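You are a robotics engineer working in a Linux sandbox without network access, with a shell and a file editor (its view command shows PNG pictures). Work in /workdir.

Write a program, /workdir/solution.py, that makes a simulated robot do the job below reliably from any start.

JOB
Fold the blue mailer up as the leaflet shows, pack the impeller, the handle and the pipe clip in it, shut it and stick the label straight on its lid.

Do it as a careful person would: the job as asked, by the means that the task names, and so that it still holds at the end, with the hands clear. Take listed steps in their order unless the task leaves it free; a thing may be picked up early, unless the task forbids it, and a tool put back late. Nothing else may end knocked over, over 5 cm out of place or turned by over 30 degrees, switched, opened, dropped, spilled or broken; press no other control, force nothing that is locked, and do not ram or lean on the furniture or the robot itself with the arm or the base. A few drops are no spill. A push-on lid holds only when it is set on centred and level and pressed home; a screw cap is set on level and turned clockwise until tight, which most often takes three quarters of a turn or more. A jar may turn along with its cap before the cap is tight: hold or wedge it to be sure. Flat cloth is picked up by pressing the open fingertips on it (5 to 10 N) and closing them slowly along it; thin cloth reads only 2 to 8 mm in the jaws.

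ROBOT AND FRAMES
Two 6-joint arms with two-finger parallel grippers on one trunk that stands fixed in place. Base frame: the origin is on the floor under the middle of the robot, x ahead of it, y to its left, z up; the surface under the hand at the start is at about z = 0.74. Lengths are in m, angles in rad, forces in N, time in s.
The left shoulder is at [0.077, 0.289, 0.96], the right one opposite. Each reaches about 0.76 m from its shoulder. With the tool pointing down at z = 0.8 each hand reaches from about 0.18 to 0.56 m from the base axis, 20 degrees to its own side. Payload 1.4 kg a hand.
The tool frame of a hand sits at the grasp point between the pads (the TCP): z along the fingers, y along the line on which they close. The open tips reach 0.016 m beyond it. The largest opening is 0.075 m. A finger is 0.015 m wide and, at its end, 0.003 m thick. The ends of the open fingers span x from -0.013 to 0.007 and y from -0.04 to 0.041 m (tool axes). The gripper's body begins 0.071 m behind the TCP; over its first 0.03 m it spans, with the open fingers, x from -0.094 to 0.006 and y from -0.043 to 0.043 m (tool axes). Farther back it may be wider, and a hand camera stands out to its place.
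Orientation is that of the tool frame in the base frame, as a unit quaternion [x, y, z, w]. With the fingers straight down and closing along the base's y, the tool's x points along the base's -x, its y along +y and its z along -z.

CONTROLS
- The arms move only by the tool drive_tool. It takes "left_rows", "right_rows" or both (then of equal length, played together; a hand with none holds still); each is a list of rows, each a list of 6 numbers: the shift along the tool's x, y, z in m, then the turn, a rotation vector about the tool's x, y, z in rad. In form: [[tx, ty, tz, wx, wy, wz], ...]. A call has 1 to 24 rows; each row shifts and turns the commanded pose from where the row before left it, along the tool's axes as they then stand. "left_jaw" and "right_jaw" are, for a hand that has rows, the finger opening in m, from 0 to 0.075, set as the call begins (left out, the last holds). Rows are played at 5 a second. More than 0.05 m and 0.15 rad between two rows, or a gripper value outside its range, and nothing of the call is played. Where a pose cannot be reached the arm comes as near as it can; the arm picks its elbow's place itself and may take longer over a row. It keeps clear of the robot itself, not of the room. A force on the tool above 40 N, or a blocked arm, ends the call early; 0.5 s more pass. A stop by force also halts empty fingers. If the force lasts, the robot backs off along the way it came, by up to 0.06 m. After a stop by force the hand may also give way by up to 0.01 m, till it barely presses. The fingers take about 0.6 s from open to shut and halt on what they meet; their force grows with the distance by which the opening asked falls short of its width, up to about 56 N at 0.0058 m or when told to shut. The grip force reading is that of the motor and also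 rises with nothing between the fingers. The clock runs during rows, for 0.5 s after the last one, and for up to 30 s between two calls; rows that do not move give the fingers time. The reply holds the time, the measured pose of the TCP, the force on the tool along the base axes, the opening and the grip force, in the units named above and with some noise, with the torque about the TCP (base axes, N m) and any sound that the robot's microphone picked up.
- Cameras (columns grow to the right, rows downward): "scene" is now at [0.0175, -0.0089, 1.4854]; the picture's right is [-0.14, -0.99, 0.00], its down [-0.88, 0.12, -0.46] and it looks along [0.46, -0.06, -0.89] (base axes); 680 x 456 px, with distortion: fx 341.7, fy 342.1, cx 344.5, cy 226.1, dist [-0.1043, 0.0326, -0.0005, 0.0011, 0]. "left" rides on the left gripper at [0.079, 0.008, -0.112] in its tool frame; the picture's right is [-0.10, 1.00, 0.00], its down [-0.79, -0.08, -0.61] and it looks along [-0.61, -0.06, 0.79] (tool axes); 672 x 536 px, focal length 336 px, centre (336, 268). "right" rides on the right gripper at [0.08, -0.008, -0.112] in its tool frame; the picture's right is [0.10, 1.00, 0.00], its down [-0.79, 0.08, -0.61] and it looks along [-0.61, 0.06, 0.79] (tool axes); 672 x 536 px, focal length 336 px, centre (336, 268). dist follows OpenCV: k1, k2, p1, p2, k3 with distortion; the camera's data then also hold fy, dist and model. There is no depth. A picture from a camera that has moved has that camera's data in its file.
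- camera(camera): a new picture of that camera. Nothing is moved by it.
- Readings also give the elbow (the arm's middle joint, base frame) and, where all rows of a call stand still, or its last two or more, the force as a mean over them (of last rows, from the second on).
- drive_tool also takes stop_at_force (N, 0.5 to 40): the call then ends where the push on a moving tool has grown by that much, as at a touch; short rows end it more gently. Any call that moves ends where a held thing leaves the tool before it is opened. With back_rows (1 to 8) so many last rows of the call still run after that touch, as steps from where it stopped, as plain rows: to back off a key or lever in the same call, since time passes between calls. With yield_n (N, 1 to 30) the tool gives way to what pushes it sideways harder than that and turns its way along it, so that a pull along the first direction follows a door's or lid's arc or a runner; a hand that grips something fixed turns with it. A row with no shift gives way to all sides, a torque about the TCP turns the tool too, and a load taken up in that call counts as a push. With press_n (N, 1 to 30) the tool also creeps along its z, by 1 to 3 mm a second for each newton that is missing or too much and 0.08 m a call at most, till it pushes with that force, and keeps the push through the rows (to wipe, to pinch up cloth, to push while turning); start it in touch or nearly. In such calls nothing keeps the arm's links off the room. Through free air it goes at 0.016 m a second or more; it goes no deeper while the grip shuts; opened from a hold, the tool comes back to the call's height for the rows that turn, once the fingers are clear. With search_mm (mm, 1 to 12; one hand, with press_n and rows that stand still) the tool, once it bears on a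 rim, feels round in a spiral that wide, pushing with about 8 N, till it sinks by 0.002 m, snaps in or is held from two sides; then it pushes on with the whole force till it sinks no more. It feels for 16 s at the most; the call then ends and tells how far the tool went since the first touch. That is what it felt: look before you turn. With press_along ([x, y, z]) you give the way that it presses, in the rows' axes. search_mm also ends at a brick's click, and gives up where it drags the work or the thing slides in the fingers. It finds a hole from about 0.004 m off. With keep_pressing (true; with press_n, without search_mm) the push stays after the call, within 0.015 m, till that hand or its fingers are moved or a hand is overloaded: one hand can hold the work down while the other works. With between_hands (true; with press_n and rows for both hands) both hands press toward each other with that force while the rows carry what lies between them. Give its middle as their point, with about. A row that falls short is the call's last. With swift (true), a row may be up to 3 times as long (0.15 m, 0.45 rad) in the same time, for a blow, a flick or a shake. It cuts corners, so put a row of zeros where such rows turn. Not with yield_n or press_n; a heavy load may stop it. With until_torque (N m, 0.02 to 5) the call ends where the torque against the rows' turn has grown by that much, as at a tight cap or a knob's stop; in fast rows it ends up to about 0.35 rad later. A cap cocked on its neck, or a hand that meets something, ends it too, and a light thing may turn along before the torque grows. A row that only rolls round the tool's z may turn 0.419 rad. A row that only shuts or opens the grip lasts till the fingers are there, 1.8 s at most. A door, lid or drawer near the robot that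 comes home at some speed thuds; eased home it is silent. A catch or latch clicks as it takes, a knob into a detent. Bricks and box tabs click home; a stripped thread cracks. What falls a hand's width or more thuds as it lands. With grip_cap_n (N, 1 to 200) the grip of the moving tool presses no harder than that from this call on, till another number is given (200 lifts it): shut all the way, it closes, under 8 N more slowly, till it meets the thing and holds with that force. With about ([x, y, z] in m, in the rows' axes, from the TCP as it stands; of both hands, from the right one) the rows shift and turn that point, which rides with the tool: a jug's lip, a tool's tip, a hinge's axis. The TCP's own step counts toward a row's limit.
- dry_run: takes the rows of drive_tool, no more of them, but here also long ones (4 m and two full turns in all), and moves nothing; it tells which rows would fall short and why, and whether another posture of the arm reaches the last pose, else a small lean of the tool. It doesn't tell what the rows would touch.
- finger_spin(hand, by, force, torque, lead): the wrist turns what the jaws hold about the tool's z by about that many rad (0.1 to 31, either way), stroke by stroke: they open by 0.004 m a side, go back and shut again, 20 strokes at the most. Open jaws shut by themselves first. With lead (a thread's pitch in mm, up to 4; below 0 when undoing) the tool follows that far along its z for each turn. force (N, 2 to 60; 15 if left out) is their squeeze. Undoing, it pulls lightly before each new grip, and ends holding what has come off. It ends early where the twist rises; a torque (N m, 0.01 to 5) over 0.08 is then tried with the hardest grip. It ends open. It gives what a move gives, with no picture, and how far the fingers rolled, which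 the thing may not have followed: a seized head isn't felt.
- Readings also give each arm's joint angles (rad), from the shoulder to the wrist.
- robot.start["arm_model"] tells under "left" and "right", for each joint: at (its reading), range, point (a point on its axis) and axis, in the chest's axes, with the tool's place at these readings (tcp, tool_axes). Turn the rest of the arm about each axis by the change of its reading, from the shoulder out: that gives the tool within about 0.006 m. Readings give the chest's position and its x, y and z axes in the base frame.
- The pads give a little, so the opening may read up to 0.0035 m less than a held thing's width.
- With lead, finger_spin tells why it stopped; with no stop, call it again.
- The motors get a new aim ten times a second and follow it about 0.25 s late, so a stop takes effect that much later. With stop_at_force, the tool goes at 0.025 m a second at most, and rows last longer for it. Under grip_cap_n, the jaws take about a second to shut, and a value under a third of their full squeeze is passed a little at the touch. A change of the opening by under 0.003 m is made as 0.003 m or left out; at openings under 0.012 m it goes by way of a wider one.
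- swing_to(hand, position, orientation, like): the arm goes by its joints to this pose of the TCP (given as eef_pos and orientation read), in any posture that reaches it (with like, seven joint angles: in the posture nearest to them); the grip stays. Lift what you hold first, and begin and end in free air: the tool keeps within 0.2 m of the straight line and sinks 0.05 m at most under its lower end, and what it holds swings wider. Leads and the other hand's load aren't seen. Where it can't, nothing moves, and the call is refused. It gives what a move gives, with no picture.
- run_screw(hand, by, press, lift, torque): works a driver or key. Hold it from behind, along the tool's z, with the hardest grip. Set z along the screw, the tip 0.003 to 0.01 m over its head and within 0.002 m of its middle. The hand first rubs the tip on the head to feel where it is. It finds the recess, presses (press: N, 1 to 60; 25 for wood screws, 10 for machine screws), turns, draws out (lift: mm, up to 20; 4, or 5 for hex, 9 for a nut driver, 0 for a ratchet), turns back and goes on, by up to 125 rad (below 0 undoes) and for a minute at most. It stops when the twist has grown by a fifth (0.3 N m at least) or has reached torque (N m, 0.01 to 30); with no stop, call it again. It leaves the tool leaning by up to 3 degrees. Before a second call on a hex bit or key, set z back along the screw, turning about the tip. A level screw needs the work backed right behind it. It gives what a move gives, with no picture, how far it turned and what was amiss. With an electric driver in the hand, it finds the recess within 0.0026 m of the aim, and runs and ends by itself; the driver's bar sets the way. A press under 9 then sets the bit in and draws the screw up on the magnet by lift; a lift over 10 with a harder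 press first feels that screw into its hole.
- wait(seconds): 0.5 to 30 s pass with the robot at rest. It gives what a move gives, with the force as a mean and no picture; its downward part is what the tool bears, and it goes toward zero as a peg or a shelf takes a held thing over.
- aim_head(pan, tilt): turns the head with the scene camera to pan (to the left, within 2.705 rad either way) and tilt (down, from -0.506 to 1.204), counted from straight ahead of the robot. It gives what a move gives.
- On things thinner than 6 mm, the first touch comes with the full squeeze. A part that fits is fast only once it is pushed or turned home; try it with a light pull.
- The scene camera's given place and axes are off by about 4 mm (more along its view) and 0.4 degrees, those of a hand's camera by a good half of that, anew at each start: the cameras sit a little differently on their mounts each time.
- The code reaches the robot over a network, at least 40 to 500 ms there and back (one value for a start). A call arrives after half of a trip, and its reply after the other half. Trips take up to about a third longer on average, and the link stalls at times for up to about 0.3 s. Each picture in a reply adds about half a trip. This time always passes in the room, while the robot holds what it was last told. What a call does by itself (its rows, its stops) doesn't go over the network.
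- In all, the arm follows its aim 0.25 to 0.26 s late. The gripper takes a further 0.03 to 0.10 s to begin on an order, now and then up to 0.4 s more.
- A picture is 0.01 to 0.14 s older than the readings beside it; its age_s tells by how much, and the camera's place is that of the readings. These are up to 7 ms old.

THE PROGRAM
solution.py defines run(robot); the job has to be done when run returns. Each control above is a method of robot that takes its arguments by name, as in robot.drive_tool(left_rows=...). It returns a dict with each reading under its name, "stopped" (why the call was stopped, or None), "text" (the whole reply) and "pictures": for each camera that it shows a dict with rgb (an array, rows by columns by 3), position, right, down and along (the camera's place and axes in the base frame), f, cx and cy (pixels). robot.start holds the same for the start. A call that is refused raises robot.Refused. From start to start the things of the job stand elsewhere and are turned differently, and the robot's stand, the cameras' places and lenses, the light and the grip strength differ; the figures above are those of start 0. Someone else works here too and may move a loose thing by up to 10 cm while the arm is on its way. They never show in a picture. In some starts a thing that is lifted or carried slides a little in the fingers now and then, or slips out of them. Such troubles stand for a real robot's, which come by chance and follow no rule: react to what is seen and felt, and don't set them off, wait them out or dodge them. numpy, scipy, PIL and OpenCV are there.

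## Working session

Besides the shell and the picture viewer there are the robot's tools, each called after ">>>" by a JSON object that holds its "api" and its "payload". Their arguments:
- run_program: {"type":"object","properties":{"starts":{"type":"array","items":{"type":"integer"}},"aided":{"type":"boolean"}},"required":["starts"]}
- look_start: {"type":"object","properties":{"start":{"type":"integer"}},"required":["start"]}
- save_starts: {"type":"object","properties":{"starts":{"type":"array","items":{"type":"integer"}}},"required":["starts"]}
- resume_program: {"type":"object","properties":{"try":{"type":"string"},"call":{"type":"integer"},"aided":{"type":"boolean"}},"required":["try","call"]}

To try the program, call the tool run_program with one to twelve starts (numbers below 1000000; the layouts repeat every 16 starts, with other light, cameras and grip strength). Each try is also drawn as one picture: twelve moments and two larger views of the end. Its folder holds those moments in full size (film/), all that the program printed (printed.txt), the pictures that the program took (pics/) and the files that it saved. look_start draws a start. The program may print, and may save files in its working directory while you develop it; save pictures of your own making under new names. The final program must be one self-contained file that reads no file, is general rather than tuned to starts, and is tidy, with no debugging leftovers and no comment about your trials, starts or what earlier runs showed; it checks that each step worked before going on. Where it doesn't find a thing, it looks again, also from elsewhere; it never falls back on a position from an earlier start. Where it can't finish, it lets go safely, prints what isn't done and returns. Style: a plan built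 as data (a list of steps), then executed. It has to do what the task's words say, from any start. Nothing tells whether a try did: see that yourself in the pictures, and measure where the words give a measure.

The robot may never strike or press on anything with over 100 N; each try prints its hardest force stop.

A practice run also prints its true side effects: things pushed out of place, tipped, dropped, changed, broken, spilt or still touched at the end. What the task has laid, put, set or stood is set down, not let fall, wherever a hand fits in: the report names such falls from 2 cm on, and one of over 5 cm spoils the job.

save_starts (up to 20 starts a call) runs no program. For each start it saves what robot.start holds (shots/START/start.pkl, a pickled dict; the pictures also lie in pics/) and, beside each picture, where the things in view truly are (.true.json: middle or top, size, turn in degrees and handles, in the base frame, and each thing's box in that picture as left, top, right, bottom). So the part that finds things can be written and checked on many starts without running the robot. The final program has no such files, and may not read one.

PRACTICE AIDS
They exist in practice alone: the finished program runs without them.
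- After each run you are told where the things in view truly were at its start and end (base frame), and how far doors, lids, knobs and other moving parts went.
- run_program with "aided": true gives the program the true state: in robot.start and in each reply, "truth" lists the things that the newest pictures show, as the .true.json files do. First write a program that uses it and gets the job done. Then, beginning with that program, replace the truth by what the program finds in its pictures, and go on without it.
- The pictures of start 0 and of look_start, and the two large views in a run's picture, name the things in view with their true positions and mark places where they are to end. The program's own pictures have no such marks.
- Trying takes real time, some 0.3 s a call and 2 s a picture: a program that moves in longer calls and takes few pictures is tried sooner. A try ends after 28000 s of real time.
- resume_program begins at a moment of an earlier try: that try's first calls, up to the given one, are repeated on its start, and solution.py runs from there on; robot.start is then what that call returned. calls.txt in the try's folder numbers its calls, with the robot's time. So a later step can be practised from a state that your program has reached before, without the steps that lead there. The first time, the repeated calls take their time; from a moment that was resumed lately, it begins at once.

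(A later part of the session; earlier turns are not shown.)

```bash
sed -n 641,1230p /workdir/solution.py
```

```text
                weight = 0.25 / noise[ok] ** 2 / (1 + ((miss[ok] - jac[ok] @ step) / loose) ** 2) ** 2
                weight *= (noise[ok] / loose) ** 1
                information = prior + jac[ok].T @ (weight[:, None] * jac[ok])
                step = np.linalg.solve(information, jac[ok].T @ (weight * miss[ok]) + prior @ (start - self.x))
            self.x = self.x + step
        self.cov = np.linalg.inv(information)
        self.place_camera(view)
        return index, np.abs(np.nan_to_num(miss, nan=99)) < 0.7 + 1.5 * noise

    def overlap(self, view, k=None, steps=(0,)):
        """How well the panels cover the blue and nothing else, with unknown k changed by each of the steps."""
        poses, still = self.poses, np.zeros(view.evidence.shape, np.uint8)
        corners = {name: carry(m, PANELS[name].corners) for name, m in poses.items()}
        crease = CREASES[k - 3] if k is not None and k > 2 else None
        moving = [name for name in PANELS if crease is None or hangs_on(name, crease)]
        for name in PANELS.keys() - moving:
            view.paint(still, corners[name])
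        scores = []
        for step in steps:
            if crease:
                panel = PANELS[crease]
                change = pivot(carry(poses[crease], panel.point), poses[crease][:3, :3] @ panel.axis * step)
            else:
                change = pivot(self.frame[:3, 3], (0, 0, step)) if k == 2 else pose(np.eye(3)[k or 0] * step)
            mask = still.copy()
            for name in moving:
                view.paint(mask, carry(change, corners[name]))
            scores.append(cv2.sumElems(view.evidence * mask)[0])
        return np.array(scores)

    def agreement(self, view):
        """The share of blue where the mailer should show bare, or 1 if little of it is in view."""
        masks = np.zeros((2, *view.evidence.shape), np.uint8)
        for name, m in self.poses.items():
            view.paint(masks[int(name in self.laden)], carry(m, PANELS[name].corners))
        seen = view.evidence[masks[0] > masks[1]]
        return (np.maximum(seen, 0).sum() + 100) / (np.abs(seen).sum() + 100)

    def relocate(self, view, xs, ys, yaws):
        """Search the mailer, folded as it is, from a grid of places. Returns how well it fits there."""
        def score(place):
            self.x[PLACE] = place
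            return self.overlap(view)[0]

        def climb(place):
            for size in (1, 0.5, 0.25, 0.12):
                steps = size * np.vstack([np.zeros(3), np.diag([0.03, 0.03, 0.25]), -np.diag([0.03, 0.03, 0.25])])
                for _ in range(6):
                    k = np.argmax([score(place + step) for step in steps])
                    place = place + steps[k]
                    if k == 0:
                        break
            return place

        starts = sorted(product(xs, ys, np.multiply(yaws, DEG)), key=score)[-8:]
        self.x[PLACE] = max((climb(np.array(place)) for place in starts), key=score)
        self.x[2] = (self.x[2] + np.pi) % (2 * np.pi) - np.pi
        self.cov[PLACE, :] = self.cov[:, PLACE] = 0
        self.shaken(8, 3)
        self.update(view)
        return self.agreement(view)

    def search_near(self, view, reach=0.06, swing=15):
        """Search the mailer round the place where it should be, so many metres and degrees either way."""
        x, y, yaw = (self.x[PLACE] + np.outer((-1, 0, 1), (reach, reach, swing * DEG))).T
        return self.relocate(view, x, y, yaw / DEG)

    def surprise(self, view):
        """The one change of the place or of a crease that explains the blue best: gain, unknown, new value."""
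        options = []
        for k in (*PLACE, *(ANGLE[name] for name in CREASES if name not in self.settled)):
            if k < 2:
                steps = np.array([-25, -16, -10, -5, 5, 10, 16, 25]) * MM
            elif k == 2:
                steps = np.array([-9, -5, -2.5, 2.5, 5, 9]) * DEG
            else:
                steps = np.array([-100, -80, -60, -45, -33, -24, -16, -10, -5, 5, 10, 16, 24, 33, 45, 60, 80]) * DEG
                angles = (self.x[k] + steps) / DEG
                steps = steps[(angles > (-40 if "back ear" in CREASES[k - 3] else -14)) & (angles < 146)]
            scores = self.overlap(view, k, np.r_[0, steps])
            gains = scores[1:] - scores[0] - 8 * np.log1p(steps ** 2 / self.cov[k, k]) - 10 * np.abs(steps)
            options.append((gains.max(), k, self.x[k] + steps[gains.argmax()]))
        return max(options)

    def update(self, view):
        """Update from one picture, giving up beliefs that it plainly contradicts. Returns as fit does."""
        start, cov = self.x.copy(), self.cov.copy()
        result = self.fit(view)
        for _ in range(4):
            gain, k, value = self.surprise(view)
            if gain < 0:
                break
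            kept, score = (self.x, self.cov), self.overlap(view)[0] + result[1].sum()
            start[k], cov[k, :], cov[:, k] = value, 0, 0
            cov[k, k] = (4 * MM if k < 2 else 2 * DEG if k == 2 else 5 * DEG) ** 2
            self.x, self.cov = start.copy(), cov.copy()
            other = self.fit(view)
            if self.overlap(view)[0] + other[1].sum() < score + 20:
                self.x, self.cov = kept
                self.place_camera(view)
                break
            result = other
        return result

    def find(self, view, name, low, high):
        """Search a crease's angle between two bounds; returns how many points of its outline show."""
        moved = RIM_MOVED[:, CREASES.index(name)]
        before, scores = self.angle(name), {}
        self.fit(view, ~moved, 6)
        for degrees in np.arange(low, high + 1, 1.5):
            self.x[ANGLE[name]] = degrees * DEG
            index, _, pixels, normals, gain = self.outline(view, moved)
            if len(index):
                radius = 1.5 + 2.5 * MM * np.linalg.norm(gain, axis=1)
                near = np.nan_to_num(1 - (view.blue_ends(pixels, normals, radius) / radius) ** 2)
                scores[degrees] = (near - 0.25).sum()
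        if not scores or max(scores.values()) < 3:
            self.expect(name, before, (high - low) / 4)
            return 0
        self.expect(name, max(scores, key=scores.get), 3)
        index, match = self.fit(view)
        return int(match[moved[index]].sum())


# ---------------------------------------------------------------- searching

class Chart:
    """A picture redrawn on a level plane. Rows run along x, columns along y."""

    def __init__(self, view, height, centre, reach, cell):
        self.cell = cell
        self.corner = np.subtract(centre[:2], reach)
        x, y = np.meshgrid(*[low + np.arange(2 * r / cell) * cell for low, r in
                             zip(self.corner, np.broadcast_to(reach, 2))], indexing="ij")
        self.places = np.dstack([x, y])
        points = np.c_[x.ravel(), y.ravel(), np.full(x.size, height)]
        self.pixels = view.project(points).reshape(*x.shape, 2).astype(np.float32)
        ahead = view.depth(points) > 0.6 * np.linalg.norm(points - view.eye, axis=1)
        self.seen = ahead.reshape(x.shape) & ~view.covered(self.pixels)

    def draw(self, image):
        return cv2.remap(image.astype(np.float32), self.pixels, None, cv2.INTER_LINEAR) * self.seen

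    def stamp(self, shapes, radius):
        """Outlines (in metres about the middle), each with its value, as a small square map."""
        n = int(radius / self.cell)
        fine = np.zeros((3 * (2 * n + 1),) * 2, np.float32)
        for outline, value in shapes:
            cv2.fillPoly(fine, [np.round(3 * (outline[:, 1::-1] / self.cell + n) + 1).astype(np.int32)], value)
        return cv2.GaussianBlur(cv2.resize(fine, (2 * n + 1,) * 2, interpolation=cv2.INTER_AREA), (0, 0), 0.6)

    def match(self, image, stamps, centre, reach):
        """The best fit within reach of any of the stamps, which are given by their yaw: score (1 at best), x, y, yaw."""
        def spread(values, kernel):
            return cv2.filter2D(values.astype(np.float32), -1, kernel, borderType=cv2.BORDER_CONSTANT)

        evidence, best = self.draw(image), (-1, 0, 0, 0)
        near = np.all(np.abs(self.places - centre[:2]) <= reach, 2)
        for yaw, (stamp, window) in stamps.items():
            own = spread(0.25 + 0.75 * self.seen, stamp ** 2)
            scores = 2 * spread(evidence, stamp) / (spread(evidence ** 2, window) + np.maximum(own, 0.6 * (stamp ** 2).sum()))
            k = np.unravel_index(np.where(near, scores, -1).argmax(), scores.shape)
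            best = max(best, (scores[k], *self.places[k], yaw))
        return best


def ring(radius, start, end, centre=0.0):
    return [(radius * cos(a), centre + radius * sin(a)) for a in np.linspace(start, end, 24)]


def oblong(x0, x1, y, middle=0):
    return [(x0, middle - y), (x1, middle - y), (x1, middle + y), (x0, middle + y)]


def coloured(low, high, view):
    """Where the picture has a strong colour with a hue between these degrees."""
    hue, saturation, value = cv2.split(cv2.cvtColor(view.rgb / 255, cv2.COLOR_RGB2HSV))
    inside = np.minimum(hue - low, high - hue) / 4
    return np.clip(inside, 0, 1) * np.clip((saturation - 0.3) / 0.2, 0, 1) * (value > 0.1)


def lighter(view, size):
    """How much lighter than its surroundings each pixel is, as a ratio's logarithm."""
    grey = view.rgb.mean(2)
    small = cv2.resize(grey, None, fx=0.25, fy=0.25, interpolation=cv2.INTER_AREA)
    around = cv2.medianBlur(np.clip(small, 0, 255).astype(np.uint8), size)
    return np.log((grey + 8) / (cv2.resize(around, grey.shape[::-1]) + 8.0))


def white(view):
    colourless = view.rgb.min(2) > 0.72 * view.rgb.max(2)
    return np.clip((lighter(view, 35 if view.name in HANDS else 11) - 0.04) / 0.16, 0, 1) * colourless


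def contrast(view):
    """1 where the picture is as light as anything within a finger's width on the feeder's level, -1 where it is as dark."""
    size = int(0.026 * view.focus[0] * -view.pose[2, 2] / (view.eye[2] - FEEDER_TOP)) | 1
    grey = cv2.GaussianBlur(view.rgb.min(2), (0, 0), size / 16)
    light, dark = (extreme(grey, np.ones((size, size), np.uint8)) for extreme in (cv2.dilate, cv2.erode))
    return np.clip(2.5 * (2 * grey - light - dark) / (1.04 * light - dark + 3), -1, 1)


class Thing:
    """Something with a known outline (mm) at a known height, the score that is sure to be it, and where it was last seen."""

    def __init__(self, name, test, height, shapes, sure=0.7, yaws=range(0, 360, 6), margin=7):
        self.name, self.test, self.height, self.sure, self.yaws, self.margin = name, test, height, sure, yaws, margin
        self.shapes = [(np.c_[outline, np.zeros(len(outline))] * MM, value) for outline, value in shapes]
        self.radius = max(np.linalg.norm(outline, axis=1).max() for outline, _ in self.shapes)
        self.pose = None

    def search(self, view, centre, reach, least=None):
        """Look for it within reach of the centre. Returns whether it is there."""
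        def stamps(yaws):
            made = {}
            for yaw in yaws:
                stamp = chart.stamp([(outline @ about("z", yaw).T, value) for outline, value in self.shapes],
                                    self.radius + (self.margin + 3) * MM)
                edge = np.ones((2 * int(self.margin * MM / chart.cell) + 1,) * 2, np.uint8)
                made[yaw] = stamp, cv2.dilate((np.abs(stamp) > 0.1).astype(np.float32), edge)
            return made

        evidence = self.test(view)
        chart = Chart(view, self.height, centre, np.add(reach, self.radius), 2.5 * MM)
        _, x, y, yaw = chart.match(evidence, stamps(self.yaws), centre, np.add(reach, 0.02))
        chart = Chart(view, self.height, (x, y), self.radius + 0.02, MM)
        yaws = yaw + np.arange(-6, 7, 1.5) if len(self.yaws) > 1 else self.yaws
        score, x, y, yaw = chart.match(evidence, stamps(yaws), (x, y), 0.015)
        found = score > (least or self.sure)
        if found:
            self.pose = pose((x, y, self.height), about("z", yaw))
        return found


def make_parts():
    bar = [(47.5, -15), (47.5, 4), (36.5, 15), (-36.5, 15), (-47.5, 4), (-47.5, -15),
           (-36.5, -15), (-36.5, -1), (-31, 4), (31, 4), (36.5, -1), (36.5, -15)]
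    plate = [(-27, -20), (27, -20), (27, -12), (-27, -12)]
    clasp = ring(20.5, 118, 422, 2.5) + ring(15, 422, 118, 2.5)
    return {part.name: part for part in (
        Thing("handle", partial(coloured, 38, 68), TABLE + 9 * MM, [(bar, 1)], 0.65),
        Thing("impeller", partial(coloured, 4, 36), TABLE + 7 * MM, [(ring(26.5, 0, 360), 1)], yaws=[0]),
        Thing("pipe clip", white, TABLE + 15 * MM, [(plate, 1), (clasp, 1)], 0.82))}


LABEL_LONG, LABEL_WIDE, OVERHANG = 91, 100, 23
LABEL = oblong(0, LABEL_LONG, LABEL_WIDE / 2)
FEEDER_TOP = TABLE + 75 * MM


def make_label():
    """The label on its feeder. Its origin is the middle of the edge that stands out."""
    feeder, text, bar_code = oblong(OVERHANG, LABEL_LONG + 11, 60), oblong(42, 86, 32, 11), oblong(11, 25, 32, 2)
    shapes = [(feeder, -1), (LABEL, 1), (text, 0), (bar_code, -1)]
    return Thing("label", contrast, FEEDER_TOP, shapes, yaws=range(-48, 49, 6), margin=0)


def fit_sheet(view, place, outline, sigma):
    """Fit the outline (mm) of a cream-white sheet to a picture, from a guess of its pose with this doubt (mm, degrees).

    Returns the pose, and the share of the edge in view that matches."""
    sheet = Panel("", None, None, None, outline)
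    rim, out = sheet.rim[:, :3], sheet.rim[:, 3:]
    warmth = view.rgb[..., 0] - 0.7 * np.clip(view.blue, -15, 15)
    colourless = cv2.blur(view.tint, (5, 5)) < 0.15
    cov = np.diag(np.square(np.multiply(sigma, [MM] * 3 + [DEG] * 3)))
    change, steps = np.zeros(6), np.arange(-40, 40.1, 0.5)

    def drawn(x, points):
        return view.project(carry(place @ pose(x[:3], turn(x[3:])), points))

    for k in range(10):
        pixels = drawn(change, rim)
        along = drawn(change, rim + np.cross(out, UP) * MM) - pixels
        normals = along[:, ::-1] * (1, -1) / np.linalg.norm(along, axis=1)[:, None]
        normals *= np.sign(((drawn(change, rim + out * MM) - pixels) * normals).sum(1))[:, None]
        jac = np.array([((drawn(change + 1e-4 * unit, rim) - pixels) * normals).sum(1) * 1e4 for unit in np.eye(6)]).T
        spread = np.hypot(1, np.sqrt(((jac @ cov) * jac).sum(1)) * 0.55 ** k)
        line = pixels[:, None] + normals[:, None] * steps[None, :, None]
        shade, covered = view.sample(warmth, line), view.covered(line)
        paper = np.percentile(view.sample(warmth, drawn(change, rim - out * 12 * MM)), 80)
        inside = np.min([np.roll(shade, n, 1) for n in (3, 6, 9)], 0)
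        outside = np.max([np.roll(shade, -n, 1) for n in (3, 6, 9)], 0)
        slope = np.roll(shade, 1, 1) - np.roll(shade, -1, 1)
        good = (inside > 0.5 * paper) & (outside < 0.92 * inside) & (np.abs(steps) < np.minimum(35, 3 * spread)[:, None])
        good &= ~np.roll(covered, 4, 1) & ~np.roll(covered, -4, 1) & np.roll(view.sample(colourless, line, order=0), 9, 1)
        miss, ok = steps[np.where(good, slope, -1).argmax(1)], good.any(1)
        step = np.zeros(6)
        for _ in range(4):
            weight = ok / spread / (1 + ((miss - jac @ step) / spread) ** 2) ** 2
            step = np.linalg.solve(np.linalg.inv(cov) + jac.T @ (weight[:, None] * jac),
                                   jac.T @ (weight * miss) - np.linalg.solve(cov, change))
        change += step
    shown = ~view.covered(pixels)
    return place @ pose(change[:3], turn(change[3:])), (ok & (np.abs(miss) < 1.6)).sum() / max(shown.sum(), len(rim) / 2)


# ---------------------------------------------------------------- the robot

EASE = 0.85


class Rig:
    """The robot's controls in terms of true fingertip poses, and what is known of the scene."""

    def __init__(self, robot):
        self.robot = robot
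        self.arms = {hand: Arm(hand, robot.start) for hand in HANDS}
        self.mailer = Tracker(self.arms)
        self.parts, self.label = make_parts(), make_label()
        self.clicks = self.back_keeps = 0
        self.home = self.taken_from = self.pinch = None

    def call(self, control, **arguments):
        try:
            reply = getattr(self.robot, control)(**arguments)
        except self.robot.Refused as refusal:
            raise Trouble(f"{control} was refused: {refusal}") from None
        self.clicks += sum(line.count("click") for line in reply["text"].split("\n") if line.startswith("heard"))
        if "left_joint angles" in reply:
            for arm in self.arms.values():
                arm.read(reply)
            self.mailer.follow_holder()
        return reply

    def wait(self, seconds):
        self.call("wait", seconds=float(seconds))

    @property
    def free_hands(self):
        return ("left",) if self.pinch else HANDS

    def picture(self, camera, *hulls):
        view = View(camera, self.call("camera", camera=camera)["pictures"][camera])
        self.mailer.prepare(view, *hulls)
        return view

    def look(self, camera, *hulls):
        """Fit the mailer to a new picture, but for the hulls. Where that surprises, make sure that nobody has moved it."""
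        mailer, view = self.mailer, self.picture(camera, *hulls)
        kept, frame = (mailer.x.copy(), mailer.cov.copy()), mailer.frame
        centre = carry(inverse(view.pose), frame[:3, 3])
        _, match = mailer.update(view)
        jump = np.linalg.norm(carry(view.pose, centre) - mailer.frame[:3, 3])
        if not mailer.holder and (jump > 0.012 or mailer.agreement(view) < 0.87 or match.sum() < 0.55 * len(match)):
            mailer.x, mailer.cov = kept
            if self.check_place(*hulls) and jump > 0.012 and camera in HANDS:
                mailer.loosen(OFFSET[camera], 3 * PLAY)
            mailer.update(view)
            if mailer.agreement(view) < 0.65:
                raise Trouble("the mailer isn't where it should be")

    def check_place(self, *hulls):
        """Whether the head's camera shows the mailer where it should be. A small shift is taken over."""
        mailer, view = self.mailer, self.picture("scene", *hulls)
        kept, frame, before = (mailer.x.copy(), mailer.cov.copy()), mailer.frame, max(mailer.overlap(view)[0], 20)
        mailer.search_near(view)
        shift, turned = off_by(frame, mailer.frame)
        if (shift < 10 and turned < 4) or mailer.overlap(view)[0] < before + min(60, 0.15 * before + 8):
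            mailer.x, mailer.cov = kept
            mailer.place_camera(view)
            return True
        if shift > 20:
            raise Trouble("the mailer has been moved")
        return False

    def find_again(self, *bounds):
        if self.mailer.search_near(self.picture("scene"), *bounds) < 0.8:
            raise Trouble("the mailer isn't where it should be")

    def measure(self, name, likely, low, high, *cameras):
        """A crease's angle in degrees, from the first of the cameras that sees its panel well."""
        self.mailer.expect(name, likely, 10)
        for camera in cameras:
            if self.mailer.find(self.picture(camera), name, low, high) >= 8 and self.mailer.doubt(name) < 2:
                return self.mailer.angle(name)
        return None

    def is_home(self, mm, degrees):
        """Whether the mailer stands that near the place to which it was last taken."""
        x, y, yaw = self.home
        return np.all(np.less(off_by(self.mailer.frame, pose((x, y, TABLE), about("z", yaw))), (mm, degrees)))

    def spot(self, hand, x, y, z, *attitude):
        """A pose in the mailer's frame, with y counted toward the hand's own side."""
        return self.at(x, SIGN[hand] * y, z, aim(hand, *attitude))

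    def at(self, x, y, z, axes):
        """A pose given in the mailer's frame, in millimetres."""
        return self.mailer.frame @ pose(np.array([x, y, z]) * MM, axes)

    def along(self, x, y, z):
        return self.mailer.frame[:3, :3] @ np.array([x, y, z], float)

    def where(self, hand):
        """The fingertips in the mailer's frame, in millimetres."""
        return carry(inverse(self.mailer.frame), self.arms[hand].tip[:3, 3]) / MM

    def room(self, hand, path, jaw, *obstacles):
        """How much room (m) the arm has along a path, to its joints' ends, the robot and the obstacles.

        Each obstacle gives its distances from points while the hand is at the k-th pose.
        Returns the least room up to each pose."""
        arm, other, q, least, out = self.arms[hand], self.arms[OTHER[hand]], None, 0.03, []
        theirs, their_radii = other.balls(other.wanted, other.jaw)
        for k, target in enumerate(path):
            q = arm.posture(target, q)
            if q is None:
                break
            middles, radii = arm.balls(q, jaw * MM)
            plinth = np.linalg.norm(np.maximum(middles[:, ::2] - PLINTH, 0), axis=1) - 0.012
            gaps = [plinth, (cdist(middles, theirs) - their_radii).min(1) - 0.012, middles[:, 2] - TABLE + 0.01]
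            gaps += [obstacle(middles, k) for obstacle in obstacles]
            least = min(least, np.min(gaps - radii), np.abs(arm.limits.T - q).min() / 10 - 0.006)
            out.append(least)
            if least < 0:
                break
        return np.array(out + [-1] * (len(path) - len(out)))

    def travel(self, hand, target, **options):
        """Go to a pose by the joints."""
        arm = self.arms[hand]
        q = arm.posture(target)
        if q is None:
            raise Trouble(f"the {hand} hand can't reach {np.round(target[:3, 3], 3).tolist()}")
        steps = np.linspace(arm.wanted, q, 2 + int(np.abs(q - arm.wanted).max() / 0.1))[1:]
        self.move(hand, [arm.chain(k + arm.offset)[0] @ TIP for k in steps], step=60, swing=12, **options)

    def play(self, commands, rest, options):
        """Send joint commands to the arms as rows, followed by rest rows that stand still."""
        rows = {hand: [] for hand in commands}
        for k in range(max(map(len, commands.values())) + rest):
            ends = {hand: (self.arms[hand].sent, qs[min(k, len(qs) - 1)]) for hand, qs in commands.items()}
            steps = [self.arms[hand].step(*ends[hand]) for hand in ends]
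            n = 1 + int(max(max(np.linalg.norm(s[:3]) / 0.045, np.linalg.norm(s[3:]) / 0.135) for s in steps))
            for hand, (a, b) in ends.items():
                qs = np.linspace(a, b, n + 1)
                rows[hand] += [self.arms[hand].step(*pair).tolist() for pair in zip(qs, qs[1:])]
                self.arms[hand].sent = b
        for k in range(0, len(rows[hand]), 24):
            reply = self.call("drive_tool", **{hand + "_rows": rows[hand][k:k + 24] for hand in rows}, **options)
            if reply["stopped"]:
                self.take_up(list(rows), reply["stopped"])
                kind = Slipped if "left the tool" in reply["text"] else Blocked if "blocked" in reply["stopped"] else Trouble
                raise kind(f"the move was cut short: {reply['stopped']}")
            if "out of reach" in reply["text"]:
                for hand in rows:
                    self.rebase(hand)
                short = max(map(float, re.findall(r"short by ([\d.]+) m", reply["text"])), default=0)
                if short > 0.015 or k + 24 < len(rows[hand]):
                    raise Trouble("a pose is out of reach")

    def take_up(self, moved, reason):
        """After a stop, give a resting arm its command again, with less push if the stop was its doing."""
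        for hand in moved:
            self.arms[hand].resync()
        if len(moved) == 1:
            idle = self.arms[OTHER[moved[0]]]
            ease = idle.load * (1 - EASE) * (f"({idle.hand} hand)" in reason)
            kept, idle.sent, idle.load = idle.sent - ease, idle.q.copy(), idle.load - ease
            self.play({idle.hand: [kept]}, 1, {})

    def rebase(self, hand):
        """Give the arm its command anew as a pose, so that no error of the rows before lives on."""
        arm = self.arms[hand]
        arm.resync()
        arm.lag_up, arm.lag_down = LAG_UP, LAG_DOWN
        tool = arm.chain(arm.q)[0]
        with suppress(Trouble):
            self.call("swing_to", hand=hand, position=tool[:3, 3].tolist(), like=np.insert(arm.q, 2, 0).tolist(),
                      orientation=Rotation.from_matrix(tool[:3, :3]).as_quat().tolist())

    def move(self, hand, targets, force=(0, 0, 0), step=25, swing=6, jaw=None, settle=0, rest=2, contact=TIP,
             loaded=False, **options):
        """Take the fingertips through the targets, step mm and swing degrees a row.

        force is the push of the fingertips (one, or one for each target); settle is how often a
        remaining miss is corrected. Unless the hand is loaded, card that leaves the fingers is no trouble;
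        nor is a block at the very end, which is met with less push."""
        arm = self.arms[hand]
        targets = targets if isinstance(targets, list) else [targets]
        path, forces = [arm.goal], []
        for target, push in zip(targets, np.broadcast_to(force, (len(targets), 3))):
            piece = between(path[-1], target, step * MM, swing * DEG)
            path += piece
            forces += [push] * len(piece)
        if jaw is not None:
            options[hand + "_jaw"] = jaw * MM
        before, path = arm.q, path[1:]
        for again in (True, True, True, False):
            try:
                self.play({hand: arm.commands(path, forces, contact)}, rest, options)
                break
            except (Slipped, Blocked) as halt:
                gaps = [np.linalg.norm((place - arm.tip)[:3, 3]) for place in path]
                is_stuck = isinstance(halt, Blocked) and f"({hand} hand)" in str(halt)
                if not again or (loaded and isinstance(halt, Slipped)) or (is_stuck and gaps[-1] > 25 * MM):
                    raise
                k = np.argmin(gaps)
                path, forces = path[k:], np.multiply(forces[k:], EASE if is_stuck else 1)
        self.trim(hand, path[-1], forces[-1], before, settle)
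        if settle and not np.any(force) and arm.has_strayed():
            self.rebase(hand)
            before = arm.q
            self.play({hand: arm.commands(path[-1:], forces[-1:])}, 1, {})
            self.trim(hand, path[-1], forces[-1], before, 4)

    def trim(self, hand, target, force, before, times):
        """Correct the miss that is left after a move from the joint readings before."""
        arm = self.arms[hand]
        for _ in range(times):
            if np.linalg.norm((arm.tip - target)[:3, 3]) < 0.9 * MM:
                break
            arm.learn(before)
            before = arm.q
            self.play({hand: arm.commands([target], [force])}, 1, {})


# ---------------------------------------------------------------- folding

ELASTIC, KEPT = 13, 0.63
YIELD = {"front": 0.14, "back": 0.14, "lid": 0.13, "tuck": 0.12}


def settles(top):
    """The angle that a crease keeps after it was held at top degrees."""
    return max(0, KEPT * (top - ELASTIC))


def raised(target, mm):
    return pose(UP * mm * MM) @ target


def beside(rig, hand, target, x, y, z):
    """The target shifted along the mailer's axes, by mm, with y counted toward the hand's own side."""
    return pose(rig.along(x, SIGN[hand] * y, z) * MM) @ target


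def park(rig, hand):
    """Take a hand up, and out of the head camera's way."""
    here = rig.arms[hand].goal
    if here[2, 3] < 0.9:
        rig.move(hand, raised(here, (0.9 - here[2, 3]) / MM))
    rig.travel(hand, pose((0.3, SIGN[hand] * 0.42, 1.05), aim(hand, -20, 25)))


def is_down(rig, hand):
    return rig.where(hand)[2] < 100


def hold(rig, hand, x, y, attitude, force=24, z=3, over=None):
    """Press the card to the table. A hand that is over it already needs no new look."""
    def place(up):
        return rig.spot(hand, x, y, z + up, *attitude)

    if over is None:
        rig.move(hand, [place(125 - z), place(42)], jaw=0)
        rig.look(hand)
    else:
        rig.move(hand, place(over))
    rig.move(hand, place(7), settle=2)
    rig.move(hand, place(0), step=3, force=-4 * UP)
    rig.move(hand, place(0), force=-force * UP)
    rig.mailer.shaken(1.5, 0.5)


def let_go(rig, hand, rise=100):
    here = rig.arms[hand].goal
    rig.move(hand, here, force=-4 * UP)
    rig.move(hand, raised(here, 12), step=4)
    rig.move(hand, raised(here, rise))
    rig.mailer.shaken(2, 0.7)


class Arc:
    """The way of a fingertip round a crease: x, y on the flat blank, off mm outside the card.

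    The hand's attitude, and the fingertip's drift (mm) along x, may depend on the crease's angle."""

    def __init__(self, rig, hand, name, x, y, off, attitude, drift=np.zeros_like):
        self.rig, self.hand, self.name, self.attitude, self.drift = rig, hand, name, attitude, drift
        self.local = np.array([x, y, -off]) * MM
        panel = PANELS[name]
        self.out = np.cross(UP, panel.axis)
        self.radius = (self.local - panel.point) @ self.out
        self.bias = np.zeros(3)

    def place(self, degrees, beyond=0):
        local = self.local + (self.out * beyond + (self.drift(degrees), 0, 0)) * MM
        point = carry(self.rig.mailer.posed(self.name, degrees), local)
```

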